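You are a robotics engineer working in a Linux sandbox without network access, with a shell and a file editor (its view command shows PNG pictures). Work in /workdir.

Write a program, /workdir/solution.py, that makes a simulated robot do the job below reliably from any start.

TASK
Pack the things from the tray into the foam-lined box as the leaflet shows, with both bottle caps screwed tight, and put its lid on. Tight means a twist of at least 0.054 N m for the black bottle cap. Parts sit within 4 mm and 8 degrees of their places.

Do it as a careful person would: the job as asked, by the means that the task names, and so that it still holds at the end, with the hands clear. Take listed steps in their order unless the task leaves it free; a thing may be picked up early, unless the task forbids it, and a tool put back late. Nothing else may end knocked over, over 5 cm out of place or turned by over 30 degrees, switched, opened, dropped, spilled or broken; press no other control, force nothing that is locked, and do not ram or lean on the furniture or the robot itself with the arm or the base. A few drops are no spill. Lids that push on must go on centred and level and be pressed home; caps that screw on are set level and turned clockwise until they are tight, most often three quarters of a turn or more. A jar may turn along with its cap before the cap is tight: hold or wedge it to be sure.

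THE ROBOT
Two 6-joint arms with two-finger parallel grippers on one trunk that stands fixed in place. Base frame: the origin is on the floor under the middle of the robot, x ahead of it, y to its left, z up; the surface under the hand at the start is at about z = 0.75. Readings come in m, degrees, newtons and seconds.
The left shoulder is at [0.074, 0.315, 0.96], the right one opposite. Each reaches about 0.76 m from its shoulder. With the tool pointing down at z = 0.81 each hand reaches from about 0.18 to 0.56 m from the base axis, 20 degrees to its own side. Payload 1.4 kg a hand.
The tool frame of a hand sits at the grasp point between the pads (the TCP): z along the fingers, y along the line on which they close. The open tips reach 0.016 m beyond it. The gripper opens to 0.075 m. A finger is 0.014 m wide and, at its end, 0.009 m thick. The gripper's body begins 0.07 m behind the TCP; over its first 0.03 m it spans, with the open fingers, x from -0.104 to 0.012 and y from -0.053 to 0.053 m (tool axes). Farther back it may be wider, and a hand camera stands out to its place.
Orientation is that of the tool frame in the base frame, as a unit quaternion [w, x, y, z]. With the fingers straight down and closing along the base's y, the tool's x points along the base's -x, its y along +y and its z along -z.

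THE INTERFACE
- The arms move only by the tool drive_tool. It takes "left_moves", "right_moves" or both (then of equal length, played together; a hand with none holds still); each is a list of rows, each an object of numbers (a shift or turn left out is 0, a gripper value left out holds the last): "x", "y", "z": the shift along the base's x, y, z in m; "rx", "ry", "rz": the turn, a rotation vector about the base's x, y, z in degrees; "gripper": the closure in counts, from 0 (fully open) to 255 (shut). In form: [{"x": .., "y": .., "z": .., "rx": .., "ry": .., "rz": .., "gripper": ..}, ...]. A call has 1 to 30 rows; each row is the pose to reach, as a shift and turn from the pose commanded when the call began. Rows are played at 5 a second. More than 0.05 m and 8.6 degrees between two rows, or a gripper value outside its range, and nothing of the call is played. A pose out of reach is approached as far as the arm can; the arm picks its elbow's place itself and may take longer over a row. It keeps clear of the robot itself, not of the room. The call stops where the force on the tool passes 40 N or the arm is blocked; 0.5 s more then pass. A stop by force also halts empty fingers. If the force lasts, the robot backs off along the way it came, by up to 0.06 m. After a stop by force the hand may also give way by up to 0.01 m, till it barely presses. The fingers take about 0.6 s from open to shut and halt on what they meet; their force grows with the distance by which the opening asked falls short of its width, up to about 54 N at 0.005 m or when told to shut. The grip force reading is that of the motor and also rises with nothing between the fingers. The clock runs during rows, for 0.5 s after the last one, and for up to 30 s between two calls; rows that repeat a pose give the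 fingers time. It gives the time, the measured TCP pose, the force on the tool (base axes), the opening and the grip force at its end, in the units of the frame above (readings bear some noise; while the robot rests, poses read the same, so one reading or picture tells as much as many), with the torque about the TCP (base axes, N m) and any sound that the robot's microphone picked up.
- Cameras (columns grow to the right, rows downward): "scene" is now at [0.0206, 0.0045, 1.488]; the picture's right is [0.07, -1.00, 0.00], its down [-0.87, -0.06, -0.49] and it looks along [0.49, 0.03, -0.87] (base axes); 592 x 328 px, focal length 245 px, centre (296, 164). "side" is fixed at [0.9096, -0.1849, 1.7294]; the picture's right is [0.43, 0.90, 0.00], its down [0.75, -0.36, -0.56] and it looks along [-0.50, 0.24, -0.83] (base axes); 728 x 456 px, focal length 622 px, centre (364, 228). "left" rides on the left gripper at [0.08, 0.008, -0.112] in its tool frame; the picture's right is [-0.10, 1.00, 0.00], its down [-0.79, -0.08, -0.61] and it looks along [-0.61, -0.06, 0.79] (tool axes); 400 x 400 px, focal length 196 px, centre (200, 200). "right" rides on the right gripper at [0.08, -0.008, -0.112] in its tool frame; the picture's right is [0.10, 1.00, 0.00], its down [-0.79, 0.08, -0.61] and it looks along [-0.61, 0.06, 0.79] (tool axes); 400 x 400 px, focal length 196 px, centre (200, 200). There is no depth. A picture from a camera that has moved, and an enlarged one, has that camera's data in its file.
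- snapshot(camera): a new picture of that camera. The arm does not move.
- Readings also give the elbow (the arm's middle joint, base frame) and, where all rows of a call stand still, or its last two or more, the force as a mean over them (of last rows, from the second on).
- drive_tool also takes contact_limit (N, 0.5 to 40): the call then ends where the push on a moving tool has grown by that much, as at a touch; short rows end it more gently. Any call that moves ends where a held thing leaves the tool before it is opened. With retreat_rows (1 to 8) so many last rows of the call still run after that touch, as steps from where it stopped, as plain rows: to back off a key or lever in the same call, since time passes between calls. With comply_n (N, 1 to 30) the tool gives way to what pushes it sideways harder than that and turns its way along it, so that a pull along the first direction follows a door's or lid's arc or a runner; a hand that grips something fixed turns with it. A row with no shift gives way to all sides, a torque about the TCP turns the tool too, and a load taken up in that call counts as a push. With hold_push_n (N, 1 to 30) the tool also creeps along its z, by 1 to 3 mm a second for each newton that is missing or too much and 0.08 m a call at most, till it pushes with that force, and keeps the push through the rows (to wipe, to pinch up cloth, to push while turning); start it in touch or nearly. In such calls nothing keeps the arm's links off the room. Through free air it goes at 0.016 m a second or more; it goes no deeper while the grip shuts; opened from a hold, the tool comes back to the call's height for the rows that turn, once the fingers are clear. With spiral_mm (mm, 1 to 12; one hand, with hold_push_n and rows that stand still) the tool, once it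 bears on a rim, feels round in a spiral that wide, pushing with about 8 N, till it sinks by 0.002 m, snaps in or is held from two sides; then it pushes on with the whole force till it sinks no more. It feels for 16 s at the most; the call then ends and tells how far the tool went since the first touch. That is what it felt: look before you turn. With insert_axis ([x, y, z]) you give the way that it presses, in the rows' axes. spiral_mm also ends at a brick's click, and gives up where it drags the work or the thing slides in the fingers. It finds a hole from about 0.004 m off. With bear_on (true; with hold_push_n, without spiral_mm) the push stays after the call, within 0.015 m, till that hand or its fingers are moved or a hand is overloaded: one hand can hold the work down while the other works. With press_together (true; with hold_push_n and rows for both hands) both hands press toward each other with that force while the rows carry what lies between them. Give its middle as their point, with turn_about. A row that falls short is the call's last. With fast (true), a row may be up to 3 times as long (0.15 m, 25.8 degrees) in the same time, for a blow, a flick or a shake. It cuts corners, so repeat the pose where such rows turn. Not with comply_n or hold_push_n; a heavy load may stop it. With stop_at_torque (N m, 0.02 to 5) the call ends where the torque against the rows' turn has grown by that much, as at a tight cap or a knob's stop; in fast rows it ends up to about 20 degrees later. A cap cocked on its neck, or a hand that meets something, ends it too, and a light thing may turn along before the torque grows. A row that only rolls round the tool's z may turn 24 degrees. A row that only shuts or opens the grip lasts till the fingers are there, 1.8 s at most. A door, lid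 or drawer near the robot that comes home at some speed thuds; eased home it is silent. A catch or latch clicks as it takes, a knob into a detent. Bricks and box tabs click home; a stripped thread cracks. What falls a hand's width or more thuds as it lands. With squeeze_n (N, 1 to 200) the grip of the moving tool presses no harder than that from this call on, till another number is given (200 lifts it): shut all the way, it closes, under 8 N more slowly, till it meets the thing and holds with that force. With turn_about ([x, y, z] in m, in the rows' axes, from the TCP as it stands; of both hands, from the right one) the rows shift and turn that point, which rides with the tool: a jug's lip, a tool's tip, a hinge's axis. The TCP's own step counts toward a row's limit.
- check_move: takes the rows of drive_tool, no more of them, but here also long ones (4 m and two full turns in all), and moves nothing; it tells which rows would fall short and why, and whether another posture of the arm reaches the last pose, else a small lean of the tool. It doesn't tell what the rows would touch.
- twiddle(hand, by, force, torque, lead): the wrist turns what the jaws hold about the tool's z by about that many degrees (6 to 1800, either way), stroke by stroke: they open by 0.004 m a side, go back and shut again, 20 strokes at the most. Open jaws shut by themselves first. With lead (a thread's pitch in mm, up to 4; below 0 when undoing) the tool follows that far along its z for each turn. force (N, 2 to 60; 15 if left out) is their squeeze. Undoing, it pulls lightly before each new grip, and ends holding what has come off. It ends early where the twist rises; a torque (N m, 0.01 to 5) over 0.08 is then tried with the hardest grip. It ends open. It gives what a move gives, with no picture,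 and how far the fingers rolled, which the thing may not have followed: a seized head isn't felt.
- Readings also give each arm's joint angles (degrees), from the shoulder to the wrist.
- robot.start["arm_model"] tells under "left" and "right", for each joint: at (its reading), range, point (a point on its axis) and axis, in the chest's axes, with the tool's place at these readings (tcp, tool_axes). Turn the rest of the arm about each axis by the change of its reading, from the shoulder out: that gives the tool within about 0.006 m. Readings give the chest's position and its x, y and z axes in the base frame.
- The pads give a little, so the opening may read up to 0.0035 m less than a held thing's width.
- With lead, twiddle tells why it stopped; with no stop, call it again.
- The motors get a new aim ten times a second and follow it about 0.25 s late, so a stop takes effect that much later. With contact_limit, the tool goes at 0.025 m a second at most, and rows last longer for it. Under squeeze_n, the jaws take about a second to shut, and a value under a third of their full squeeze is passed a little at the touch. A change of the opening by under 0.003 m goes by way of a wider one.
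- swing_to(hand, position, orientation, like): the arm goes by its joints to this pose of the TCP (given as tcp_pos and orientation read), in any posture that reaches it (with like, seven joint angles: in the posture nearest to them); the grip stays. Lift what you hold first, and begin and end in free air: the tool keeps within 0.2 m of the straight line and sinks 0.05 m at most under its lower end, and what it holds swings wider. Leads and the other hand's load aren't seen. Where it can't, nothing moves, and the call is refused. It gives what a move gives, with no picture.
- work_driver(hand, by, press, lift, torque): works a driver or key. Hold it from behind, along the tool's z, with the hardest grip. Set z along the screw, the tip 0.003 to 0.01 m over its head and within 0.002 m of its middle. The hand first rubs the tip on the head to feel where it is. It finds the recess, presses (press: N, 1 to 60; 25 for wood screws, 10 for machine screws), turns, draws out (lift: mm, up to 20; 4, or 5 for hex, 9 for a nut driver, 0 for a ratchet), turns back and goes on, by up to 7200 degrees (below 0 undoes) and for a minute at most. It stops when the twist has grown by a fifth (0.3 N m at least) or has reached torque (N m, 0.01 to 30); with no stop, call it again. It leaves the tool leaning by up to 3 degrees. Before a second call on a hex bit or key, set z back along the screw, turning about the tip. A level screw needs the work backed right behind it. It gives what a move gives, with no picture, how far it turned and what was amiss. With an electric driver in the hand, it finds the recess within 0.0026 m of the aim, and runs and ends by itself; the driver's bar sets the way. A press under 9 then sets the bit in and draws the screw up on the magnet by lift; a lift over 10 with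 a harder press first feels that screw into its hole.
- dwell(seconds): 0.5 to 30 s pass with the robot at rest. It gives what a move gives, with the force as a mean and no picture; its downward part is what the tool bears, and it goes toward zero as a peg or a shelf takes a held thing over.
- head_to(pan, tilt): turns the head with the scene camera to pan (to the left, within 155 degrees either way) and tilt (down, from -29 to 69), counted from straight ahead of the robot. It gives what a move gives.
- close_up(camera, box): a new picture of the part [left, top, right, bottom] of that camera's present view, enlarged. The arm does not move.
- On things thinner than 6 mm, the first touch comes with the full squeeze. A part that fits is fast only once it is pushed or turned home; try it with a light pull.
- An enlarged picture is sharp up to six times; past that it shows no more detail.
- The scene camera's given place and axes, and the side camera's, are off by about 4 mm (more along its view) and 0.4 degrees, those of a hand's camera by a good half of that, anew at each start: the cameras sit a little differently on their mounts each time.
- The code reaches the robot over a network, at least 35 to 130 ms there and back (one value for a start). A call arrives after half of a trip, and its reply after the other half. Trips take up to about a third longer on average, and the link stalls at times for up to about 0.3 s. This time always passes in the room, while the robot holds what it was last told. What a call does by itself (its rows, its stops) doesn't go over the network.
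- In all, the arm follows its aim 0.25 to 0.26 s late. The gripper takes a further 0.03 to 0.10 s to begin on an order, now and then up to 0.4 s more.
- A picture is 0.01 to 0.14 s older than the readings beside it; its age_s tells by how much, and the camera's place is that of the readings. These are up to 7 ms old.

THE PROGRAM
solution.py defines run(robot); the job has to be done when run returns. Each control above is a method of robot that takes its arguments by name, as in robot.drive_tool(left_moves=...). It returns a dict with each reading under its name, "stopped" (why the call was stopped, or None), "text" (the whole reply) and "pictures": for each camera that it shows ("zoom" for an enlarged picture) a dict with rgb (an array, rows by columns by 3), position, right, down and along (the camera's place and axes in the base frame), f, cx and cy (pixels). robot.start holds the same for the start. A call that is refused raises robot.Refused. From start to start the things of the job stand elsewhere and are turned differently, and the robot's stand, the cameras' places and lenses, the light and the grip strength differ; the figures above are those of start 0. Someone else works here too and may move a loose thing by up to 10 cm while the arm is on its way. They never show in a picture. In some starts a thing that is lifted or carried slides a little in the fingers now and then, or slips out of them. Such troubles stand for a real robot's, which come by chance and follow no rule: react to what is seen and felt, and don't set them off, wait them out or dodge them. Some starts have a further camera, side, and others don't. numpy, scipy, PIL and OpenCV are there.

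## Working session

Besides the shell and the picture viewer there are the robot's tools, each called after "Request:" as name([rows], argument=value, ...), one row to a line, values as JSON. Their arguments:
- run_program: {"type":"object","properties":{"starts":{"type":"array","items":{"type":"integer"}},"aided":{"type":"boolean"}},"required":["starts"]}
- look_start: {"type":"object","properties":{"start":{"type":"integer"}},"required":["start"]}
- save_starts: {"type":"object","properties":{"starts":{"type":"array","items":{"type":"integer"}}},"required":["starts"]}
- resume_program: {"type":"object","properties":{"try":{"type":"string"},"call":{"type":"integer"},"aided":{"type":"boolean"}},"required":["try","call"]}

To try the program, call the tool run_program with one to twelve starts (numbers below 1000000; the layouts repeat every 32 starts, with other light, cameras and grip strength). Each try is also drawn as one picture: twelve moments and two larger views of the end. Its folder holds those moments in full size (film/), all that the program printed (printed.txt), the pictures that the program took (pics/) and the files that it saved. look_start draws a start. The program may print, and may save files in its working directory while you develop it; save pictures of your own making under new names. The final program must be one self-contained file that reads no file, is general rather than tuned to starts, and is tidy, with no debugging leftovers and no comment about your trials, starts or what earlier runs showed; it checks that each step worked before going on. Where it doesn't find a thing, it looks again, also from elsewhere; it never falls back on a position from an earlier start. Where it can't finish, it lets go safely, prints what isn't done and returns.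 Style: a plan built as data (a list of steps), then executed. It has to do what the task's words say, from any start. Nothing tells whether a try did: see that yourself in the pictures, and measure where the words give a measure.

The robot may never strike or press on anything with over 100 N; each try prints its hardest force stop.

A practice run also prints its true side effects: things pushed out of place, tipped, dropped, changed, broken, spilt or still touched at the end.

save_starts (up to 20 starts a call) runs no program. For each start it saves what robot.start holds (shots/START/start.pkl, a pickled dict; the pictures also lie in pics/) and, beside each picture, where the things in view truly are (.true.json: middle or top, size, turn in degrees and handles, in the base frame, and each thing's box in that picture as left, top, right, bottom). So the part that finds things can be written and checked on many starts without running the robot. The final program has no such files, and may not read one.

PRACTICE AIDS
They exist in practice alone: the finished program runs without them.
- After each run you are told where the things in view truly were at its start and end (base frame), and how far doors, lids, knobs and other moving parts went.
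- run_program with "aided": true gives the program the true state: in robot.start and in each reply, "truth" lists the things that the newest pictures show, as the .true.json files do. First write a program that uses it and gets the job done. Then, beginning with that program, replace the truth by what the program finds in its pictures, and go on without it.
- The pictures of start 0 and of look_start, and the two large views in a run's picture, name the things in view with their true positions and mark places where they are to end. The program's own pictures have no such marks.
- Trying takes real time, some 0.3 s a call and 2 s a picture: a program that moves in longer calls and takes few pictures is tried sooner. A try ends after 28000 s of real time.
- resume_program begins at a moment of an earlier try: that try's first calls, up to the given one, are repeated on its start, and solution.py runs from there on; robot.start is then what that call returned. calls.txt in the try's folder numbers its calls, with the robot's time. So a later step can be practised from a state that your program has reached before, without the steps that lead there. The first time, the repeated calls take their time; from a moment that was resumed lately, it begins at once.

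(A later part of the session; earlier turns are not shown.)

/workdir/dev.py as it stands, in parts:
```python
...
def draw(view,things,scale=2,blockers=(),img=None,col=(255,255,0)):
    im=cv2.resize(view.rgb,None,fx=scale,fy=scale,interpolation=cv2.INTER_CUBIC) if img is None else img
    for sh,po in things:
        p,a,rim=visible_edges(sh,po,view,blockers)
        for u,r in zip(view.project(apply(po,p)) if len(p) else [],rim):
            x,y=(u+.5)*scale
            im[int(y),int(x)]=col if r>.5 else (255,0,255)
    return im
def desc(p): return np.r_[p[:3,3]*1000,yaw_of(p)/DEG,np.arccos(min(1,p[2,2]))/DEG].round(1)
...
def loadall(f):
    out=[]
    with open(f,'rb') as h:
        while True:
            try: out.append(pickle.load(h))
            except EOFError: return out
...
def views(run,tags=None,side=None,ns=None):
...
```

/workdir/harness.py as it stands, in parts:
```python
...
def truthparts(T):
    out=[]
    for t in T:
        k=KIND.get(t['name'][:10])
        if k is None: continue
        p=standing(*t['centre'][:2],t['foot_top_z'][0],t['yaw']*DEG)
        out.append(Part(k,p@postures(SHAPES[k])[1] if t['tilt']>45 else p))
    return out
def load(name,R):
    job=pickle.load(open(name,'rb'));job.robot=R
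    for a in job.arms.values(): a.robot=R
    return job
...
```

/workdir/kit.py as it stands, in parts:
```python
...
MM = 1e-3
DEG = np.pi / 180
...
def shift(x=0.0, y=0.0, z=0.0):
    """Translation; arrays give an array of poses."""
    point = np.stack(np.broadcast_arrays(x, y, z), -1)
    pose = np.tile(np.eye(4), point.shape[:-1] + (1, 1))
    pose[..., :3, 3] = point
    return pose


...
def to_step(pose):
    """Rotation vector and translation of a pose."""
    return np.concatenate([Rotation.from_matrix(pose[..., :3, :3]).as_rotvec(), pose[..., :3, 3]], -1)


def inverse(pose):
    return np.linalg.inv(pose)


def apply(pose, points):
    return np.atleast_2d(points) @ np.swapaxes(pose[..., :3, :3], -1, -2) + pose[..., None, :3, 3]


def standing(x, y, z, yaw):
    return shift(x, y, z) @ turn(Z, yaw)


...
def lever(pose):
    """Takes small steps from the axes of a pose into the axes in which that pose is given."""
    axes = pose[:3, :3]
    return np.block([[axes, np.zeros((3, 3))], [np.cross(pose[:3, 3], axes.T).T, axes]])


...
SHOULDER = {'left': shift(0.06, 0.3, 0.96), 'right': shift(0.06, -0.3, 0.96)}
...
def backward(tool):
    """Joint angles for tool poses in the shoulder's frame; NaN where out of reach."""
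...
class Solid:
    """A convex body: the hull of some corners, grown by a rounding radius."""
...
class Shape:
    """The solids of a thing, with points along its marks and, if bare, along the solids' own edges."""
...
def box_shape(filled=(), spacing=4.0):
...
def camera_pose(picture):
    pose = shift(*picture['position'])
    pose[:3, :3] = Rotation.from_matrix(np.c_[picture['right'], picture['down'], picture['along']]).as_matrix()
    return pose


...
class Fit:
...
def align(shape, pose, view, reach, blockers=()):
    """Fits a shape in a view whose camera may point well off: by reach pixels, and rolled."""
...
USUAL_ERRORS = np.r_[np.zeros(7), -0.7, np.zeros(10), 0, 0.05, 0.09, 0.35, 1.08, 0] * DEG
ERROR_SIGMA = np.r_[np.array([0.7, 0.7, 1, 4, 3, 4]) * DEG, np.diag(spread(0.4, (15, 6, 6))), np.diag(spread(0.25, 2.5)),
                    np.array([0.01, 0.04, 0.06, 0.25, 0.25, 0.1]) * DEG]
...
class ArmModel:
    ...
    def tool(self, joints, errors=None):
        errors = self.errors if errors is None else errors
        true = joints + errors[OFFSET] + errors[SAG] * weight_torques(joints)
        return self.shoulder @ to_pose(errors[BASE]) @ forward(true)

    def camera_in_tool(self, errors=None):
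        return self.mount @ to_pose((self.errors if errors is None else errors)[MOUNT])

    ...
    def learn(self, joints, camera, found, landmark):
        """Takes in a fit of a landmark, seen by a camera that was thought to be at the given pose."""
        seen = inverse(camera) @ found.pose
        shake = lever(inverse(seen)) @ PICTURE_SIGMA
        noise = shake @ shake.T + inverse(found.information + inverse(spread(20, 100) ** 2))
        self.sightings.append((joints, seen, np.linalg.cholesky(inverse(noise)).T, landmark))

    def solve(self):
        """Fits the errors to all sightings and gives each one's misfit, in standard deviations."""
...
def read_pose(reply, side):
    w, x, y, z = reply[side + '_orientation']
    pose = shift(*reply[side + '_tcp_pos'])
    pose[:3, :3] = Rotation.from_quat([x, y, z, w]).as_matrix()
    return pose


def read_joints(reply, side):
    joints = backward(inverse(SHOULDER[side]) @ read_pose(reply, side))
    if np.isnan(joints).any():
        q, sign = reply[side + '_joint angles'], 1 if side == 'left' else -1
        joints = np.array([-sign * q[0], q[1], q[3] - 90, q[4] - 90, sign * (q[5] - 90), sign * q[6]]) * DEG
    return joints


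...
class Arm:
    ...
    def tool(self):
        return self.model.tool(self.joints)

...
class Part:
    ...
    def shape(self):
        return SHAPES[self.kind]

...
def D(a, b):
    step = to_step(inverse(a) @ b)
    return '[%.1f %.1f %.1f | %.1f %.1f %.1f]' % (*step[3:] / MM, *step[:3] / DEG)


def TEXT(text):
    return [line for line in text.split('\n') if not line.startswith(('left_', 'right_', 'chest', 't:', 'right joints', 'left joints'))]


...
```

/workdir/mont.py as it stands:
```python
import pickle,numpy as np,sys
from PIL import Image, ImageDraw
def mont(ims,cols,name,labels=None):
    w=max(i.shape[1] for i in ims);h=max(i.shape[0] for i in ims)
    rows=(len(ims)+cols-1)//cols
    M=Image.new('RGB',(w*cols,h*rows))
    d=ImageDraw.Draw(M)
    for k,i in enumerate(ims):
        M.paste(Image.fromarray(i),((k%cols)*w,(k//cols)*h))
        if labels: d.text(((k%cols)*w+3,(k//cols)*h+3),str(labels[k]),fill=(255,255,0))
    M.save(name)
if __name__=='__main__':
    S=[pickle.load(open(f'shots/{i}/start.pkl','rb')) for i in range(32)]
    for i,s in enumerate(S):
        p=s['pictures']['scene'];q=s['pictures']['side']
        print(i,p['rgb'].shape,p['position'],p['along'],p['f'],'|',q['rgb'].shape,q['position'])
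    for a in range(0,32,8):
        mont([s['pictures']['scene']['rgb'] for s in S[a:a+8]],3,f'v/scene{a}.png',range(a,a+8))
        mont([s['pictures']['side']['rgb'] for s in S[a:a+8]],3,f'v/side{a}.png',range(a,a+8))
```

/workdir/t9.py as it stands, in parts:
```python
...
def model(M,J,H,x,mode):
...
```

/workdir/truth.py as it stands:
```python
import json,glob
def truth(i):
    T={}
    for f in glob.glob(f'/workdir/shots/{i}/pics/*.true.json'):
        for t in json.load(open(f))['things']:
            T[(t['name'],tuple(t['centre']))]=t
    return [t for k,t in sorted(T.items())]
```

View /workdir/runs/029_start103/film.png

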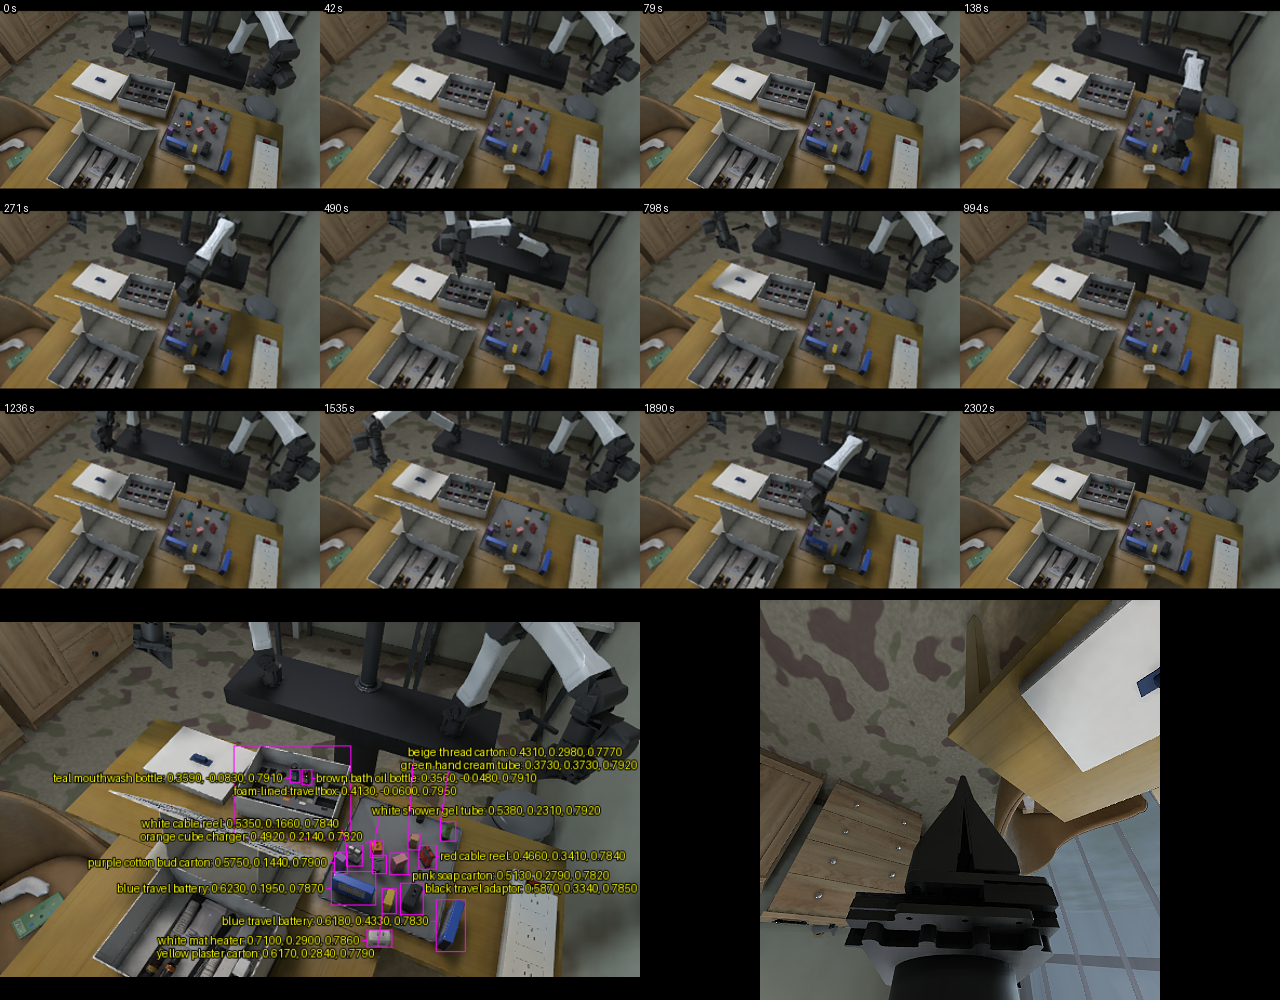

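```bash
cd /workdir; grep -h "cal " runs/02[59]*/log.txt; cat > t53.py <<'E'
from dev import *
import kit
job=pickle.load(open('runs/029_start103/job1.pkl','rb'))
m=job.arms['left'].model
joints, seen, weights, landmarks = map(np.array, zip(*m.sightings))
def res(e):
    camera=m.tool(joints,e)@m.camera_in_tool(e);return to_step(inverse(camera@seen)@landmarks)
print((joints/DEG).round(0))
print(np.c_[res(m.errors)[:,:3]/DEG,res(m.errors)[:,3:]/MM].round(2));print(((m.errors-USUAL_ERRORS)/ERROR_SIGMA).round(1))
e=USUAL_ERRORS.copy()
def mis(e): return (weights@res(e)[...,None])[...,0]
for _ in range(8):
    r=mis(e);J=np.stack([(mis(e+1e-6*k)-r)/1e-6 for k in np.eye(24)],-1).reshape(-1,24)
    e=e-np.linalg.solve(J.T@J+np.diag(ERROR_SIGMA**-2),J.T@r.ravel()+(e-USUAL_ERRORS)/ERROR_SIGMA**2)
print(np.sqrt((mis(e)**2).mean(1)).round(1));print(np.c_[res(e)[:,:3]/DEG,res(e)[:,3:]/MM].round(2));print(((e-USUAL_ERRORS)/ERROR_SIGMA).round(1))
V=[v for v in views('029_start103',side='left') if v.n<48]
ims=[]
for v,s in zip(V,seen):
    ims.append(draw(v,[(box_shape(),v.pose@s)],1))
mont(ims,5,'v/a.png',[str(v.n) for v in V])
E
python t53.py
```

```text
[31 44s 8c] cal right [0.9 0.3 0.4 0.2 0.4 0.5 0.3 0.3 0.4 0.8]
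[53 83s 14c] cal left [1.3 0.1 0.6 0.8 0.8 0.6 0.6 0.8 0.5 0.6]
[23 41s 9c] cal right [0.9 0.3 0.7 0.6 0.6 0.6 0.5 0.6 0.4 0.7]
[45 79s 15c] cal left [0.9 1.3 0.7 0.5 1.2 0.7 0.7 1.8 1.  1.4]
[23 38s 8c] cal right [22.2  0.3  0.3  0.2  0.5  0.4  0.4  0.4  0.7  0.6]
[46 75s 15c] cal right [0.5 0.4 0.9 0.5 0.4 0.6 0.4 0.5 0.8]
[69 111s 23c] cal right [23.4  0.7  0.3  0.3  0.4  0.5  1.   0.4  0.8  0.4]
[91 147s 29c] cal left [1.3 0.4 0.4 0.6 0.3 0.3 0.4 0.4 0.5 0.5]
[23 37s 8c] cal right [0.8 0.9 1.  0.5 0.6 0.5 0.3 0.6 1.  0.5]
[45 73s 14c] cal left [1.4 1.1 1.2 1.4 1.6 1.  1.4 1.1 2.4 1.3]
[24 38s 6c] cal right [0.6 0.4 0.5 0.3 0.4 0.4 0.3 0.6 0.7 0.9]
[46 74s 10c] cal left [6.  0.5 1.1 0.7 0.6 0.3 0.8 0.7 3.7 0.6]
[24 38s 6c] cal right [0.7 0.6 0.5 0.4 0.3 0.5 0.8 0.3 0.6 0.9]
[46 71s 10c] cal left [0.6 0.2 0.4 0.5 0.5 0.3 0.6 0.4 0.5 0.7]
[24 37s 6c] cal right [0.3 0.5 0.4 0.4 0.4 0.4 0.2 0.5 1.  0.6]
[46 73s 10c] cal left [0.8 0.6 0.8 0.5 0.4 0.4 0.4 0.4 0.7 0.2]
[24 37s 6c] cal right [1.1 1.  0.7 0.5 0.5 0.8 0.9 0.4 0.5 0.4]
[46 73s 11c] cal left [1.2 0.3 0.6 0.4 0.6 0.3 0.7 0.5 0.4 0.7]
[[-43.  31. -26. -21.  -0.   1.]
 [-50.  42. -35. -32.  11. -36.]
 [-45.  29. -17. -34. -18. -89.]
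 [-72.  14.  14. -61.  20. -84.]
 [-39.   0.  24. -67. -14. -29.]
 [-51.  43. -33. -28.  17.  27.]
 [-40.  27.  -6. -57. -15.  55.]
 [-52.  45. -41. -27.  10. 102.]
 [-36.  54. -45. -22. -21.  76.]
 [-49.   2.  36. -90.  -1.  12.]]
[[ 2.27 -0.07  0.14  0.91  0.56  0.83]
 [-0.04  0.09  0.08 -0.39 -0.09  0.08]
 [ 0.16 -0.02 -0.11  0.27  1.08  0.49]
 [-0.11  0.01  0.11 -0.13 -0.09 -0.46]
 [-0.06 -0.03  0.04  0.67  0.1   0.1 ]
 [ 0.03  0.02  0.    0.15 -0.13  0.14]
 [ 0.07  0.13 -0.07  0.4   0.33  0.25]
 [ 0.1   0.14 -0.02 -0.82  0.38 -0.28]
 [ 0.13 -0.12 -0.25 -2.57 -3.21 -0.24]
 [-0.08 -0.08  0.   -0.02 -0.55 -0.09]]
[-0.4  0.2 -0.4  1.9  0.5 -0.2  1.4  0.1 -0.2  2.2 -2.4 -1.1 -0.1 -0.2 -0.2  0.3 -0.3  0.8  0.  -0.4 -0.4 -0.3  0.   0. ]
[5.3 0.6 1.5 0.9 1.  1.  1.  1.1 2.9 1.2]
[[ 2.08 -0.2   0.11  2.    0.91  0.85]
 [-0.26  0.1   0.06 -0.04 -0.05 -0.1 ]
 [-0.02 -0.01 -0.14  0.42  1.57  0.33]
 [-0.19  0.16  0.15 -0.6   0.14 -0.38]
 [-0.26 -0.07  0.    0.56 -0.23 -0.07]
 [-0.12 -0.06 -0.04  0.97  0.16 -0.06]
 [-0.03  0.02 -0.06  0.55  0.87 -0.01]
 [ 0.07  0.11 -0.03 -0.31  1.33 -0.47]
 [ 0.06 -0.29 -0.22 -1.91 -2.1  -0.61]
 [-0.22 -0.09 -0.02 -0.41 -0.76 -0.31]]
[-0.5 -0.2 -0.7  2.   0.5 -0.2  2.   0.1 -0.3  2.1 -2.2 -1.1  0.   0.1  0.   0.2 -0.6  1.1  0.  -0.5 -0.2 -0.9  0.3  0. ]
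```

View /workdir/v/a.png

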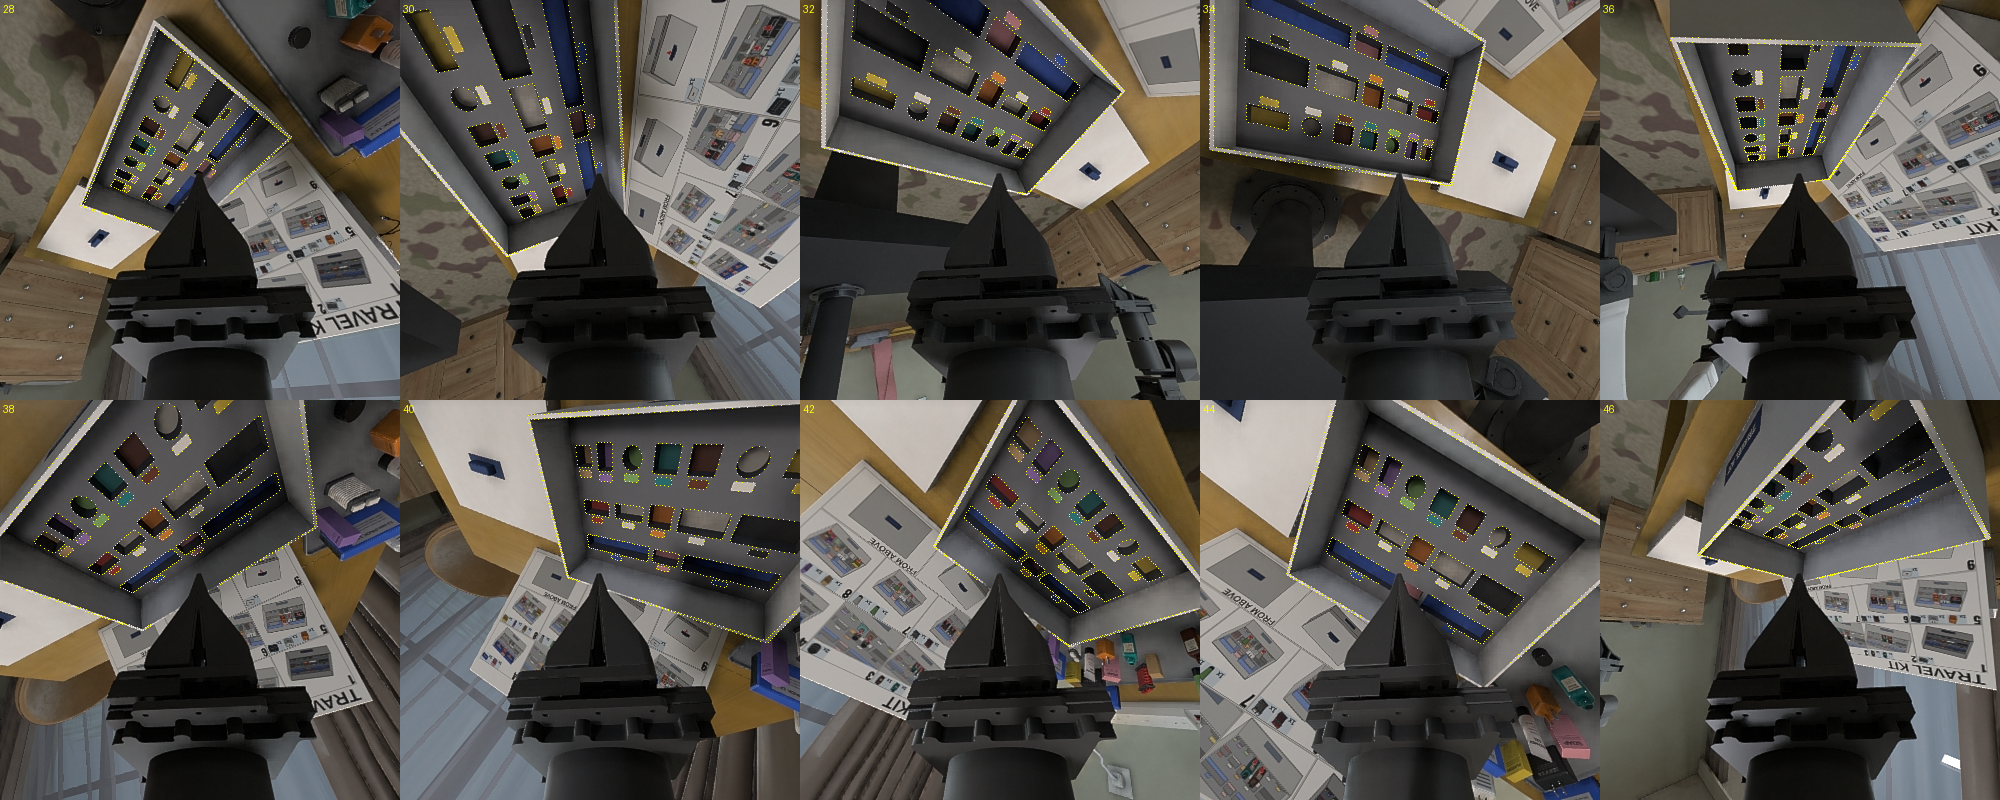

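```bash
cd /workdir; cat > t54.py <<'E'
from dev import *
from harness import truthparts
run='029_start103'
job=pickle.load(open(f'runs/{run}/job1.pkl','rb'))
b=[t for t in truth(7) if 'box' in t['name']][0]
P=truthparts(truth(7));move=job.box@inverse(standing(*b['centre'][:2],.75,b['yaw']*DEG));print(desc(move))
V=[v for v in views(run,side='left') if 55<v.n<84]
ims=[draw(v,[(p.shape,move@p.pose) for p in P],1) for v in V]
mont(ims,4,'v/b.png',[str(v.n)+str((v.d['joints']/DEG).round().astype(int)) for v in V])
rec=loadall(f'runs/{run}/rec.pkl')
for n,name,k,r in rec[254:264]:
    print(n,name,r.get('stopped'),np.array(r.get('left_joint angles',[0])),r.get('left_tcp_pos'),r.get('left_ft_force'),r.get('left_elbow'),'R',r.get('right_tcp_pos'))
E
python t54.py
```

```text
[ 2.7 -7.9  0.  -0.3  0. ]
254 drive_tool None [-55.9   3.8   0.  101.5  59.7  89.2  -1.1] [0.2347, 0.5548, 0.9731] [-0.1, 0.8, 0.6] [0.083, 0.3302, 1.224] R [0.2362, -0.5531, 0.9623]
255 drive_tool None [  3.7  13.6   0.   99.9  54.9 100.2  -8.4] [0.3974, 0.3143, 0.9334] [-1.1, -0.3, -1.0] [0.1401, 0.2964, 1.2188] R [0.2361, -0.5531, 0.9622]
256 snapshot None [0] None None None R None
257 drive_tool None [-10.2  54.2   0.   43.   62.9 101.8 -98.2] [0.6058, 0.4758, 0.9316] [3.5, -0.1, -0.6] [0.2872, 0.3408, 1.1171] R [0.236, -0.5531, 0.9622]
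258 snapshot None [0] None None None R None
259 drive_tool None [-10.2  54.2   0.   43.   62.9 101.8 -98.2] [0.6055, 0.4759, 0.9306] [-0.9, -0.4, -1.3] [0.2908, 0.34, 1.1119] R [0.236, -0.5531, 0.9622]
260 snapshot None [0] None None None R None
261 drive_tool stopped in row 23 (left hand): the force on the tool passed its limit at 40 N (the readings are from after the stop); the commanded pose is now the measured one [ 9.4 57.   0.  37.2 65.  99.8 73.3] [0.6161, 0.195, 0.9122] [-0.7, -0.2, -1.2] [0.297, 0.2628, 1.1053] R [0.2363, -0.5527, 0.962]
262 drive_tool stopped in row 17 (left hand): the arm was blocked; the commanded pose is now the measured one [-55.2   3.5   0.   99.6  59.7  89.5  -0.7] [0.2416, 0.5601, 0.9836] [1.6, 1.0, 1.9] [0.0787, 0.3292, 1.2232] R [0.2364, -0.5526, 0.962]
263 drive_tool None [-55.    3.7   0.  105.3  56.4  90.   -0.2] [0.2355, 0.5512, 0.957] [0.9, 1.8, 1.4] [0.0808, 0.3293, 1.2232] R [0.2364, -0.5526, 0.962]
```

View /workdir/v/b.png

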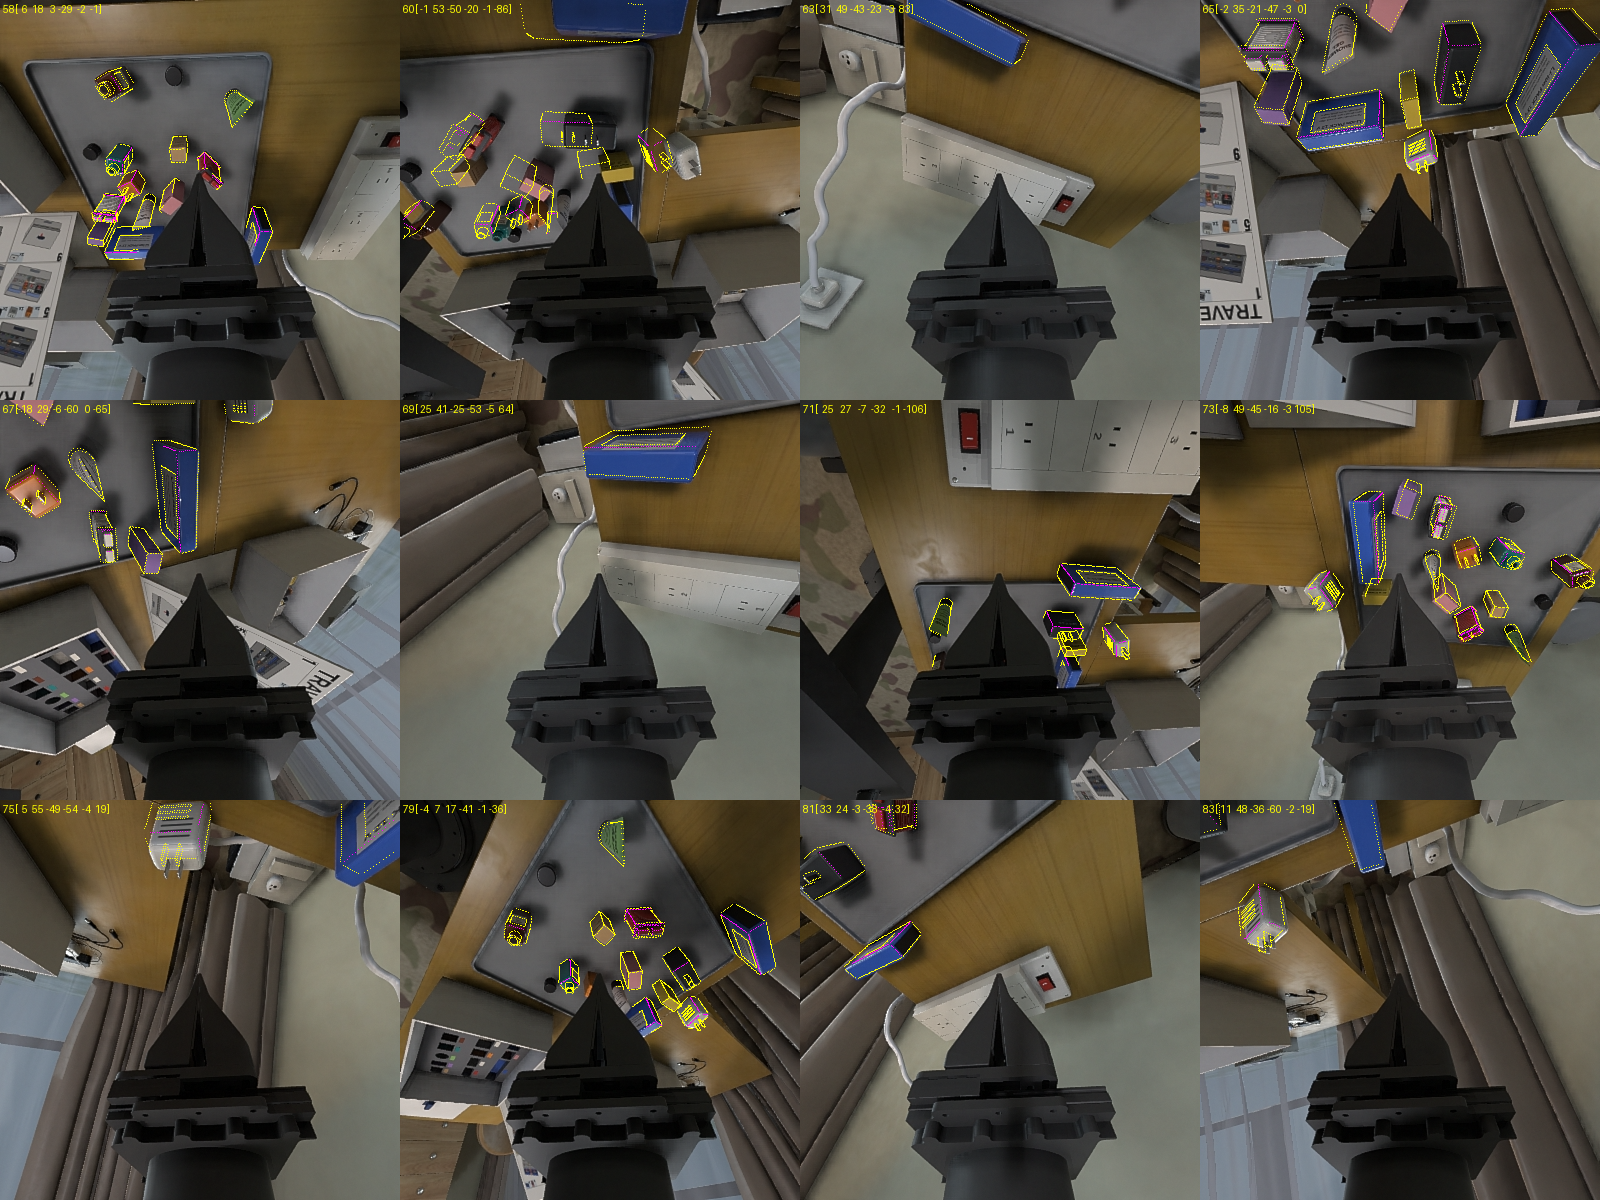

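```bash
cd /workdir; cat > t55.py <<'E'
from dev import *
run=sys.argv[1];rec=loadall(f'runs/{run}/rec.pkl');side=sys.argv[2]
last=None
want=set(map(int,sys.argv[3:]))
for n,name,k,r in rec:
    if n in want:
        print('--',n,name,(r.get('stopped') or '')[:60],'t',r.get('t'))
        if name=='drive_tool':
            rows=k[side+'_moves'];b=read_pose(last,side);Q=[]
            for w in rows:
                p=b.copy();p[:3,3]+=[w['x'],w['y'],w['z']];p[:3,:3]=Rotation.from_rotvec(np.array([w['rx'],w['ry'],w['rz']])*DEG).as_matrix()@b[:3,:3];Q.append(backward(inverse(SHOULDER[side])@p))
            Q=np.array(Q)/DEG;print('rows',len(rows),'dt',round(r['t']-last['t'],2),'from',(read_joints(last,side)/DEG).round(1),'to',Q[-1].round(1),'got',(read_joints(r,side)/DEG).round(1),'maxstep',abs(np.diff(Q,axis=0)).max(0).round(1) if len(Q)>1 else '',r[side+'_joint angles'],TEXT(r['text']))
        else:
            for c,p in r['pictures'].items(): print(c,p.get('age_s'),D(read_pose(last,side),camera_pose(p)@inverse(inverse(read_pose(rec[0][3],side))@camera_pose(rec[0][3]['pictures'][side]))))
    if side+'_tcp_pos' in r: last=r
E
python t55.py 029_start103 left 57 58 59 60 61 62 63 72 73 74 75 257 258 259 260 261 262 263 43 44
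```

```text
-- 43 drive_tool  t 69.3
rows 6 dt 2.5 from [-52.6  44.6 -40.6 -27.5  10.  101.9] to [-35.3  54.  -45.8 -21.1 -21.9  75.7] got [-35.5  53.6 -44.8 -21.9 -21.4  76. ] maxstep [3.4 1.9 1.1 1.3 6.3 5.1] [35.5, 53.7, 0.0, 45.1, 68.2, 68.6, 75.9] []
-- 44 snapshot  t None
left 0.022 [0.5 -0.7 -1.3 | 0.1 0.0 0.1]
-- 57 drive_tool  t 99.4
rows 9 dt 2.4 from [ 54.9   3.5  15.  -33.7   0.5  -0.2] to [  6.2  18.6   3.6 -29.6  -2.1  -2. ] got [  6.3  17.8   3.4 -29.2  -2.2  -1.5] maxstep [6.  1.9 1.5 0.5 0.3 0.2] [-6.3, 17.8, 0.0, 93.4, 60.7, 87.9, -1.4] []
-- 58 snapshot  t None
left 0.029 [-0.3 -0.1 -0.0 | -0.0 0.0 -0.1]
-- 59 drive_tool  t 103.0
rows 14 dt 3.6 from [  6.3  17.8   3.4 -29.2  -2.2  -1.5] to [ -0.8  53.1 -51.7 -18.9  -1.8 -85.8] got [ -0.6  52.8 -50.2 -19.9  -1.4 -86. ] maxstep [0.6 2.8 4.4 0.9 0.1 6.5] [0.6, 52.9, 0.0, 39.6, 70.1, 88.5, -86.1] []
-- 60 snapshot  t None
left 0.044 [-0.1 -0.5 -0.8 | 0.0 -0.0 -0.0]
-- 61 drive_tool  t 109.0
rows 26 dt 6.0 from [ -0.6  52.8 -50.2 -19.9  -1.4 -86. ] to [ 30.1  49.  -44.  -22.5  -3.1  76.9] got [ 29.8  48.9 -43.4 -22.8  -3.1  76.6] maxstep [1.2 0.4 0.3 0.3 0.1 6.3] [-29.8, 48.9, 0.0, 46.5, 67.2, 86.9, 76.6] []
-- 62 drive_tool  t 110.0
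rows 2 dt 1.0 from [ 29.8  48.9 -43.4 -22.8  -3.1  76.6] to [ 31.   48.8 -43.2 -22.9  -3.2  82.8] got [ 30.9  48.9 -43.4 -22.8  -3.   82.6] maxstep [0. 0. 0. 0. 0. 0.] [-31.0, 48.7, 0.0, 46.9, 67.0, 86.9, 82.6] []
-- 63 snapshot  t None
left 0.042 [-0.7 0.0 -0.3 | 0.0 0.1 -0.0]
-- 72 drive_tool  t 134.8
rows 26 dt 6.0 from [  24.8   26.7   -7.   -31.6   -1.4 -106.4] to [ -8.   48.9 -43.6 -17.6  -2.7 105.8] got [ -7.7  49.2 -45.  -16.5  -2.9 104.8] maxstep [1.3 0.9 1.5 0.6 0.1 8.5] [7.7, 49.2, 0.0, 44.9, 73.6, 87.2, 104.8] []
-- 73 snapshot  t None
left 0.047 [-0.1 -0.1 -0.3 | -0.0 0.0 -0.1]
-- 74 drive_tool  t 138.2
rows 13 dt 3.4 from [ -7.7  49.2 -45.  -16.5  -2.9 104.8] to [  5.9  55.4 -49.7 -53.7  -4.5  18.2] got [  5.5  55.  -49.1 -54.   -4.   18.6] maxstep [1.1 0.5 0.4 3.1 0.1 7.2] [-5.5, 54.9, 0.0, 41.0, 35.9, 86.0, 18.7] []
-- 75 snapshot  t None
left 0.052 [-0.2 -0.3 -0.4 | -0.0 0.0 -0.1]
-- 257 drive_tool  t 766.4
rows 12 dt 3.2 from [ -3.7  13.6   9.9 -35.1  10.3  -8.4] to [ 10.4  52.9 -46.4 -27.2  11.9 -97.7] got [ 10.2  54.1 -47.  -27.1  11.8 -98.2] maxstep [1.2 3.6 5.2 0.7 0.2 8.1] [-10.2, 54.2, 0.0, 43.0, 62.9, 101.8, -98.2] []
-- 258 snapshot  t None
left 0.04 [-1.3 -3.9 2.8 | 0.7 -0.0 0.1]
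-- 259 drive_tool  t 767.4
rows 1 dt 1.0 from [ 10.2  54.1 -47.  -27.1  11.8 -98.2] to [ 10.2  54.1 -47.  -27.1  11.8 -98.2] got [ 10.1  54.2 -46.9 -27.2  12.  -98.2] maxstep  [-10.2, 54.2, 0.0, 43.0, 62.9, 101.8, -98.2] []
-- 260 snapshot  t None
left 0.021 [-0.3 -0.3 -0.6 | -0.1 -0.1 -0.0]
-- 261 drive_tool stopped in row 23 (left hand): the force on the tool passed  t 773.0
rows 23 dt 5.6 from [ 10.1  54.2 -46.9 -27.2  12.  -98.2] to [ -9.7  51.6 -49.6 -25.6   9.3  74.6] got [ -9.4  57.1 -53.  -25.    9.8  73.3] maxstep [0.9 0.3 0.2 0.1 0.3 7.8] [9.4, 57.0, 0.0, 37.2, 65.0, 99.8, 73.3] ['stops so far: 1, the hardest at 40 N', 'stopped in row 23 (left hand): the force on the tool passed its limit at 40 N (the readings are from after the stop); the commanded pose is now the measured one']
-- 262 drive_tool stopped in row 17 (left hand): the arm was blocked; the comm t 777.6
rows 17 dt 4.6 from [ -9.4  57.1 -53.  -25.    9.8  73.3] to [ 55.1   3.6  14.4 -33.2  -0.1  -0.2] got [ 55.2   3.6   9.6 -30.2  -0.5  -0.6] maxstep [4.  3.3 4.2 0.5 0.6 4.6] [-55.2, 3.5, 0.0, 99.6, 59.7, 89.5, -0.7] ['stops so far: 2, the hardest at 40 N', 'stopped in row 17 (left hand): the arm was blocked; the commanded pose is now the measured one']
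-- 263 drive_tool  t 778.7
rows 2 dt 1.1 from [ 55.2   3.6   9.6 -30.2  -0.5  -0.6] to [ 54.9   4.2  14.2 -33.2   0.1   0.2] got [ 55.    3.6  15.3 -33.7   0.1  -0.1] maxstep [0. 0. 0. 0. 0. 0.] [-55.0, 3.7, 0.0, 105.3, 56.4, 90.0, -0.2] ['stops so far: 2, the hardest at 40 N']
```

```bash
cd /workdir; cat > t56.py <<'E'
from dev import *
from harness import truthparts
run='029_start103'
job=pickle.load(open(f'runs/{run}/job1.pkl','rb'));m=job.arms['left'].model
b=[t for t in truth(7) if 'box' in t['name']][0]
P=truthparts(truth(7));move=job.box@inverse(standing(*b['centre'][:2],.75,b['yaw']*DEG))
def scene(P):
    marks=[];sol=[]
    for p in P:
        for s in p.shape.solids: sol.append(Solid(apply(move@p.pose,s.corners)/MM,s.radius/MM))
    return Shape(sol,spacing=4)
S=scene(P)
rec=loadall(f'runs/{run}/rec.pkl')
ims=[]
for v in views(run,side='left'):
    if 55<v.n<84 or 254<v.n<261 or 275<v.n<305:
        c=shift(*S.middle)
        f=align(S,np.eye(4),v,35)
        true=inverse(f.pose)@v.pose;tool=true@inverse(m.camera_in_tool())
        print(v.n,round(f.support,2),f.count,(v.d['joints']/DEG).round(),D(v.pose,true),((m.joints(tool)-v.d['joints'])/DEG).round(1))
E
python t56.py
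```

```text
58 0.83 1021 [  6.  18.   3. -29.  -2.  -1.] [-2.8 2.1 1.0 | 0.1 0.3 0.2] [-0.6  0.4 -0.7  0.3  0.3  0.6]
60 0.68 915 [ -1.  53. -50. -20.  -1. -86.] [-5.6 -2.0 14.0 | 1.3 -4.6 -3.6] [-1.   3.5 -3.1  5.5  1.7  1. ]
63 0.96 64 [ 31.  49. -43. -23.  -3.  83.] [0.3 -4.7 -5.0 | -1.0 0.4 0.7] [-0.9 -0.1 -0.6  1.1  1.3  0.6]
65 0.85 896 [ -2.  35. -21. -47.  -3.  -0.] [-1.6 0.3 0.2 | 0.5 0.1 0.1] [-0.2  0.4 -0.6  0.7  0.3  0.2]
67 0.84 547 [-18.  29.  -6. -60.   0. -65.] [-1.3 1.2 1.1 | 0.3 0.1 0.1] [-0.3 -0.   0.3 -0.3  0.4  0.3]
69 0.91 110 [ 25.  41. -25. -53.  -5.  64.] [-0.1 -3.0 -1.4 | 0.1 0.0 0.4] [-0.4 -0.   0.3  0.   0.2  0. ]
71 0.87 545 [  25.   27.   -7.  -32.   -1. -106.] [-0.4 2.0 1.6 | 0.1 -0.0 0.0] [-0.3 -0.3  0.6 -0.3  0.1  0.3]
73 0.83 1215 [ -8.  49. -45. -16.  -3. 105.] [5.3 0.1 1.6 | 0.2 -0.1 -0.0] [ 0.1 -2.3  4.5 -2.4 -0.2 -0.1]
75 0.84 134 [  5.  55. -49. -54.  -4.  19.] [2.8 -2.0 -6.5 | 1.0 -0.7 -0.4] [ 0.3 -1.9  3.9 -1.1 -1.2 -0.3]
79 0.85 1008 [ -4.   7.  17. -41.  -1. -36.] [-0.6 2.8 1.5 | 0.4 0.0 0.2] [-0.6  0.5 -0.6  0.3  0.4  0.4]
81 0.88 251 [ 33.  24.  -3. -38.  -4.  32.] [-4.2 1.1 -2.4 | 0.3 0.6 0.7] [-0.7  0.5 -1.3  1.4  0.8  0.5]
83 0.89 140 [ 11.  48. -36. -60.  -2. -19.] [-2.5 -0.8 0.1 | 0.5 -0.3 -0.2] [-0.2  0.3 -0.1  0.5  0.   0.1]
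256 0.82 867 [ -4.  14.  10. -35.  10.  -8.] [-2.0 1.8 0.6 | -0.0 -0.1 0.2] [-0.5  0.3 -0.4  0.2  0.1  0.3]
260 0.89 319 [ 10.  54. -47. -27.  12. -98.] [-5.9 8.5 4.1 | 0.8 -0.2 0.3] [-0.9 -3.5  7.2 -3.8  0.9  0.5]
278 0.83 832 [ -4.  15.  10. -35.  10.  -8.] [-2.1 2.7 0.3 | 0.2 0.0 0.2] [-0.5  0.4 -0.7  0.5  0.2  0.4]
280 0.89 315 [ 10.  53. -45. -29.  12. -98.] [-4.8 8.0 3.9 | 0.8 -0.4 0.2] [-0.9 -2.7  5.7 -2.8  1.   0.4]
282 0.83 997 [ -9.  54. -55. -22.   9.  74.] [13.2 -7.3 -2.5 | 0.2 0.0 0.2] [-0.1 -6.4 13.3 -6.6 -0.1  0. ]
284 0.87 353 [  4.  53. -48. -41.  11. -11.] [-5.7 -3.3 -4.9 | 0.6 -0.2 0.2] [-0.5 -2.2  4.7 -1.8  0.4  0.4]
286 0.76 258 [ 21.  -6.  42. -76.  16. -75.] [6.3 3.9 0.7 | -1.3 5.0 0.3] [-0.4 -0.4 -0.9 -3.1 -0.4  2. ]
288 0.83 1057 [-19.   2.  29. -73.  10.  56.] [-2.5 -0.9 -0.3 | -0.0 0.1 0.2] [-0.5  0.4 -0.5  0.4  0.4  0.3]
291 0.83 351 [ -44.  -16.   42.  -39.   13. -104.] [-2.1 0.3 -1.6 | -0.3 0.6 0.7] [ 0.5 -1.1  0.3 -0.  -0.7 -0.8]
296 0.84 564 [  7.  53. -51. -19.   9.  93.] [9.4 -3.1 0.4 | 0.4 -0.1 0.2] [-0.1 -4.   8.3 -4.3 -0.4 -0.1]
298 0.86 61 [ -9.  51. -41. -63.  11.   8.] [2.8 -4.2 -5.5 | -0.8 -0.7 -0.3] [ 0.2 -3.1  6.4 -4.1 -0.8 -0.5]
300 0.83 854 [  9.  53. -48. -26.  11. -49.] [-8.4 -0.1 -0.1 | 0.5 -0.1 0.1] [-0.6 -2.6  5.6 -2.5  0.5  0.4]
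302 0.85 833 [ -9.  51. -51. -23.  10.  27.] [1.4 -7.5 -4.3 | 0.3 -0.1 -0.0] [-0.1 -3.4  7.2 -3.4 -0.2  0.1]
304 0.87 91 [  8.  55. -45. -62.  13. -30.] [-6.1 1.1 -5.1 | 0.6 -0.2 0.2] [-0.5 -2.   4.  -1.4  0.7  0.2]
```

```bash
cd /workdir; cat >> t56.py <<'E'
        m.learn(v.d['joints'],v.pose,Fit(f.pose@c,0,0,lever(c).T@f.information@lever(c)),c)
pickle.dump(m,open('m103.pkl','wb'))
E
python t56.py >/dev/null; cat > t57.py <<'E'
from dev import *
m=pickle.load(open('m103.pkl','rb'));e0=m.errors.copy()
for _ in range(3): s=m.solve()
print(s.round(1))
U=np.r_[[DEG]*9,[MM]*3,[DEG]*3,[MM]*3,[DEG]*6]
print((e0/U).round(2));print((m.errors/U).round(2))
joints, seen, weights, landmarks = map(np.array, zip(*m.sightings))
camera=m.tool(joints)@m.camera_in_tool()
for q,c,s_,l,z in zip(joints,camera,seen,landmarks,s): print((q/DEG).round(),round(z,1),D(c,l@inverse(s_)))
job=pickle.load(open(f'runs/029_start103/job1.pkl','rb'));print((job.arms['right'].model.errors/U).round(2))
for r in ('029_start104','029_start105','029_start106'):
    job=pickle.load(open(f'runs/{r}/job1.pkl','rb'))
    for a in job.arms.values(): print(r,a.side,(a.model.errors/U).round(1))
E
python t57.py
```

```text
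[ 5.8  0.7  0.9  1.3  0.6  0.7  0.8  0.8  4.2  1.8  1.1 23.3  1.1  0.8  0.8  1.1  0.4  4.   4.2  0.9  0.8  0.6  0.5  4.3  0.5  3.8 11.6  4.7 21.4  0.8  1.4  6.6  1.6  4.5  6.2  3.1]
[ -0.27   0.15  -0.43   7.75   1.44  -0.98   0.57  -0.67  -0.09  32.41 -14.12  -6.33  -0.04  -0.06  -0.06   0.71  -0.83   2.04   0.     0.04   0.07   0.26   1.09   0.  ]
[ -0.27  -0.61  -1.39   9.05   1.6   -1.07   0.48  -0.53  -0.09  33.85 -16.16 -14.91  -0.03  -0.04  -0.04   0.44   0.89   0.15   0.     0.08   0.05   0.51   0.99   0.  ]
[-43.  31. -26. -21.  -0.   1.] 5.8 [-10.5 -6.8 -2.8 | -1.4 1.4 1.1]
[-50.  42. -35. -32.  11. -36.] 0.7 [0.4 -0.4 -0.1 | -0.0 0.1 -0.1]
[-45.  29. -17. -34. -18. -89.] 0.9 [0.6 0.4 0.1 | 0.1 0.0 0.2]
[-72.  14.  14. -61.  20. -84.] 1.3 [-0.9 -0.6 0.3 | -0.1 -0.0 -0.2]
[-39.   0.  24. -67. -14. -29.] 0.6 [0.1 0.1 0.4 | -0.0 -0.0 -0.1]
[-51.  43. -33. -28.  17.  27.] 0.7 [0.6 -0.6 -0.2 | -0.1 0.0 -0.1]
[-40.  27.  -6. -57. -15.  55.] 0.8 [-0.5 -0.6 -0.3 | -0.1 -0.1 0.1]
[-52.  45. -41. -27.  10. 102.] 0.8 [0.3 -0.5 0.5 | -0.1 -0.1 -0.1]
[-36.  54. -45. -22. -21.  76.] 4.2 [5.6 -2.0 -2.0 | -0.1 -0.4 0.0]
[-49.   2.  36. -90.  -1.  12.] 1.8 [0.3 0.0 -1.7 | -0.0 -0.1 -0.1]
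[  6.  18.   3. -29.  -2.  -1.] 1.1 [-0.9 1.2 0.4 | 0.0 0.2 0.0]
[ -1.  53. -50. -20.  -1. -86.] 23.3 [-4.6 -3.2 12.1 | 1.3 -4.4 -3.5]
[ 31.  49. -43. -23.  -3.  83.] 1.1 [-1.0 -2.0 -4.3 | -0.9 0.1 0.4]
[ -2.  35. -21. -47.  -3.  -0.] 0.8 [0.4 0.7 0.5 | 0.3 0.1 0.0]
[-18.  29.  -6. -60.   0. -65.] 0.8 [-0.6 0.3 -0.1 | 0.1 0.2 0.1]
[ 25.  41. -25. -53.  -5.  64.] 1.1 [-0.8 -0.5 -0.1 | 0.0 -0.3 0.1]
[  25.   27.   -7.  -32.   -1. -106.] 0.4 [-0.8 0.2 0.0 | 0.0 0.2 0.0]
[ -8.  49. -45. -16.  -3. 105.] 4.0 [4.9 1.7 1.7 | 0.3 -0.2 -0.3]
[  5.  55. -49. -54.  -4.  19.] 4.2 [4.2 0.3 -4.4 | 0.6 -0.8 -0.6]
[ -4.   7.  17. -41.  -1. -36.] 0.9 [0.4 1.4 0.6 | 0.3 0.0 0.1]
[ 33.  24.  -3. -38.  -4.  32.] 0.8 [-2.4 2.5 -1.5 | 0.2 0.5 0.5]
[ 11.  48. -36. -60.  -2. -19.] 0.6 [0.7 0.1 1.2 | 0.1 -0.3 -0.2]
[ -4.  14.  10. -35.  10.  -8.] 0.5 [-0.1 0.2 0.0 | -0.0 -0.1 0.1]
[ 10.  54. -47. -27.  12. -98.] 4.3 [-5.6 6.1 1.8 | 0.7 0.2 0.4]
[ -4.  15.  10. -35.  10.  -8.] 0.5 [-0.2 0.9 -0.4 | 0.1 -0.0 0.0]
[ 10.  53. -45. -29.  12. -98.] 3.8 [-4.4 5.6 1.7 | 0.8 -0.1 0.3]
[ -9.  54. -55. -22.   9.  74.] 11.6 [12.9 -5.3 -1.4 | 0.1 -0.1 -0.1]
[  4.  53. -48. -41.  11. -11.] 4.7 [-2.6 -2.7 -3.7 | 0.2 -0.1 0.0]
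[ 21.  -6.  42. -76.  16. -75.] 21.4 [7.6 1.0 -0.6 | -1.5 5.1 0.2]
[-19.   2.  29. -73.  10.  56.] 0.8 [-1.1 0.1 0.1 | -0.0 0.0 0.1]
[ -44.  -16.   42.  -39.   13. -104.] 1.4 [-3.8 -0.3 -1.4 | -0.4 0.4 0.5]
[  7.  53. -51. -19.   9.  93.] 6.6 [8.4 -0.7 1.4 | 0.5 -0.2 -0.1]
[ -9.  51. -41. -63.  11.   8.] 1.6 [5.0 -2.7 -3.6 | -1.2 -0.7 -0.4]
[  9.  53. -48. -26.  11. -49.] 4.5 [-5.8 -1.5 -1.0 | 0.3 0.1 0.1]
[ -9.  51. -51. -23.  10.  27.] 6.2 [3.0 -6.3 -3.1 | 0.1 -0.2 -0.2]
[  8.  55. -45. -62.  13. -30.] 3.1 [-2.1 1.0 -4.0 | 0.1 -0.0 0.2]
[-0.09  0.04  0.27 -0.72 -0.67  0.78 -0.02 -0.88 -0.03  0.45 -6.84  0.5  -0.09 -0.03 -0.   -1.01 -2.08  2.03  0.    0.05  0.08  0.31  1.    0.  ]
029_start104 left [ 0.4  0.1  0.1  0.1 -1.3  1.2  0.3 -1.1  0.1 -1.1  3.7 -0.7 -0.1 -0.1 -0.1  1.4 -0.2  3.2  0.   0.1  0.1  0.2  1.1  0. ]
029_start104 right [-0.5  0.3 -0.   2.5  2.  -0.6 -0.3 -1.1 -0.2  7.5  1.4 -1.8 -0.  -0.1 -0.1 -0.  -1.5 -2.1  0.   0.   0.1  0.3  1.1 -0. ]
029_start105 left [ 0.1 -0.   0.1  1.9 -1.3 -1.   0.3 -0.9  0.  13.6 -2.9 -2.  -0.   0.1  0.1 -0.8 -0.7 -1.1  0.   0.1  0.1  0.3  1.1  0. ]
029_start105 right [ 0.3 -0.2  0.3  1.7 -2.1  3.6  0.  -0.9  0.1 12.2  1.2 -2.6 -0.1 -0.  -0.  -0.7 -0.4  0.4  0.   0.1  0.1  0.2  1.   0. ]
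029_start106 left [  0.3   0.   -0.1  -5.5  -1.4  -1.1   0.2  -0.8   0.1 -16.9   8.4   1.5  -0.2  -0.   -0.1   1.7  -0.1   0.6   0.    0.1   0.1   0.2   1.1  -0. ]
029_start106 right [-0.5  0.3  0.2  1.1 -0.4 -3.9  0.  -1.2 -0.2  8.3 10.9 -0.2  0.   0.2  0.2 -1.5  0.3 -1.   0.   0.1  0.1  0.3  1.  -0. ]
```

```bash
cd /workdir; cat > t58.py <<'E'
from dev import *
import kit
U=np.r_[[DEG]*9,[MM]*3,[DEG]*3,[MM]*3,[DEG]*6]
for mode in ('wide','widenobase'):
    m=pickle.load(open('m103.pkl','rb'))
    kit.ERROR_SIGMA[:3]=8*DEG
    if mode=='widenobase': kit.ERROR_SIGMA[9]=6*MM
    m.errors=USUAL_ERRORS.copy();m.errors[1:4]=np.array([5,-7,9])*DEG
    for _ in range(6): s=m.solve()
    print(mode,s.round(1));print((m.errors/U).round(2))
E
python t58.py
```

```text
wide [ 5.3  1.9  1.8  2.1  0.7  1.3  0.6  2.   3.3  4.   1.3 21.3  1.6  1.6  1.   2.   0.9  2.   2.2  1.1  1.   2.1  0.5  2.7  0.9  2.2  8.9  2.4 20.8  0.9  1.8  4.2  2.1  2.4  3.7  1.6]
[ -0.32  -0.86  -3.    10.95   1.64  -1.14   0.4   -0.58   0.    33.12 -16.39 -24.76   0.02  -0.05  -0.04   0.25   1.56  -0.12   0.     0.11  -0.     0.59   0.95  -0.  ]
widenobase [ 5.3  1.9  1.8  2.1  0.7  1.3  0.6  2.   3.2  4.   1.3 21.3  1.6  1.6  1.   2.   0.9  2.   2.2  1.1  1.   2.1  0.5  2.7  0.9  2.2  8.9  2.4 20.8  0.9  1.8  4.2  2.1  2.4  3.7  1.6]
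[ -0.32  -0.83  -3.02  10.95   1.64  -1.14   0.39  -0.59   0.    33.06 -16.39 -24.74   0.02  -0.05  -0.04   0.25   1.56  -0.11   0.     0.1   -0.     0.59   0.95  -0.  ]
```

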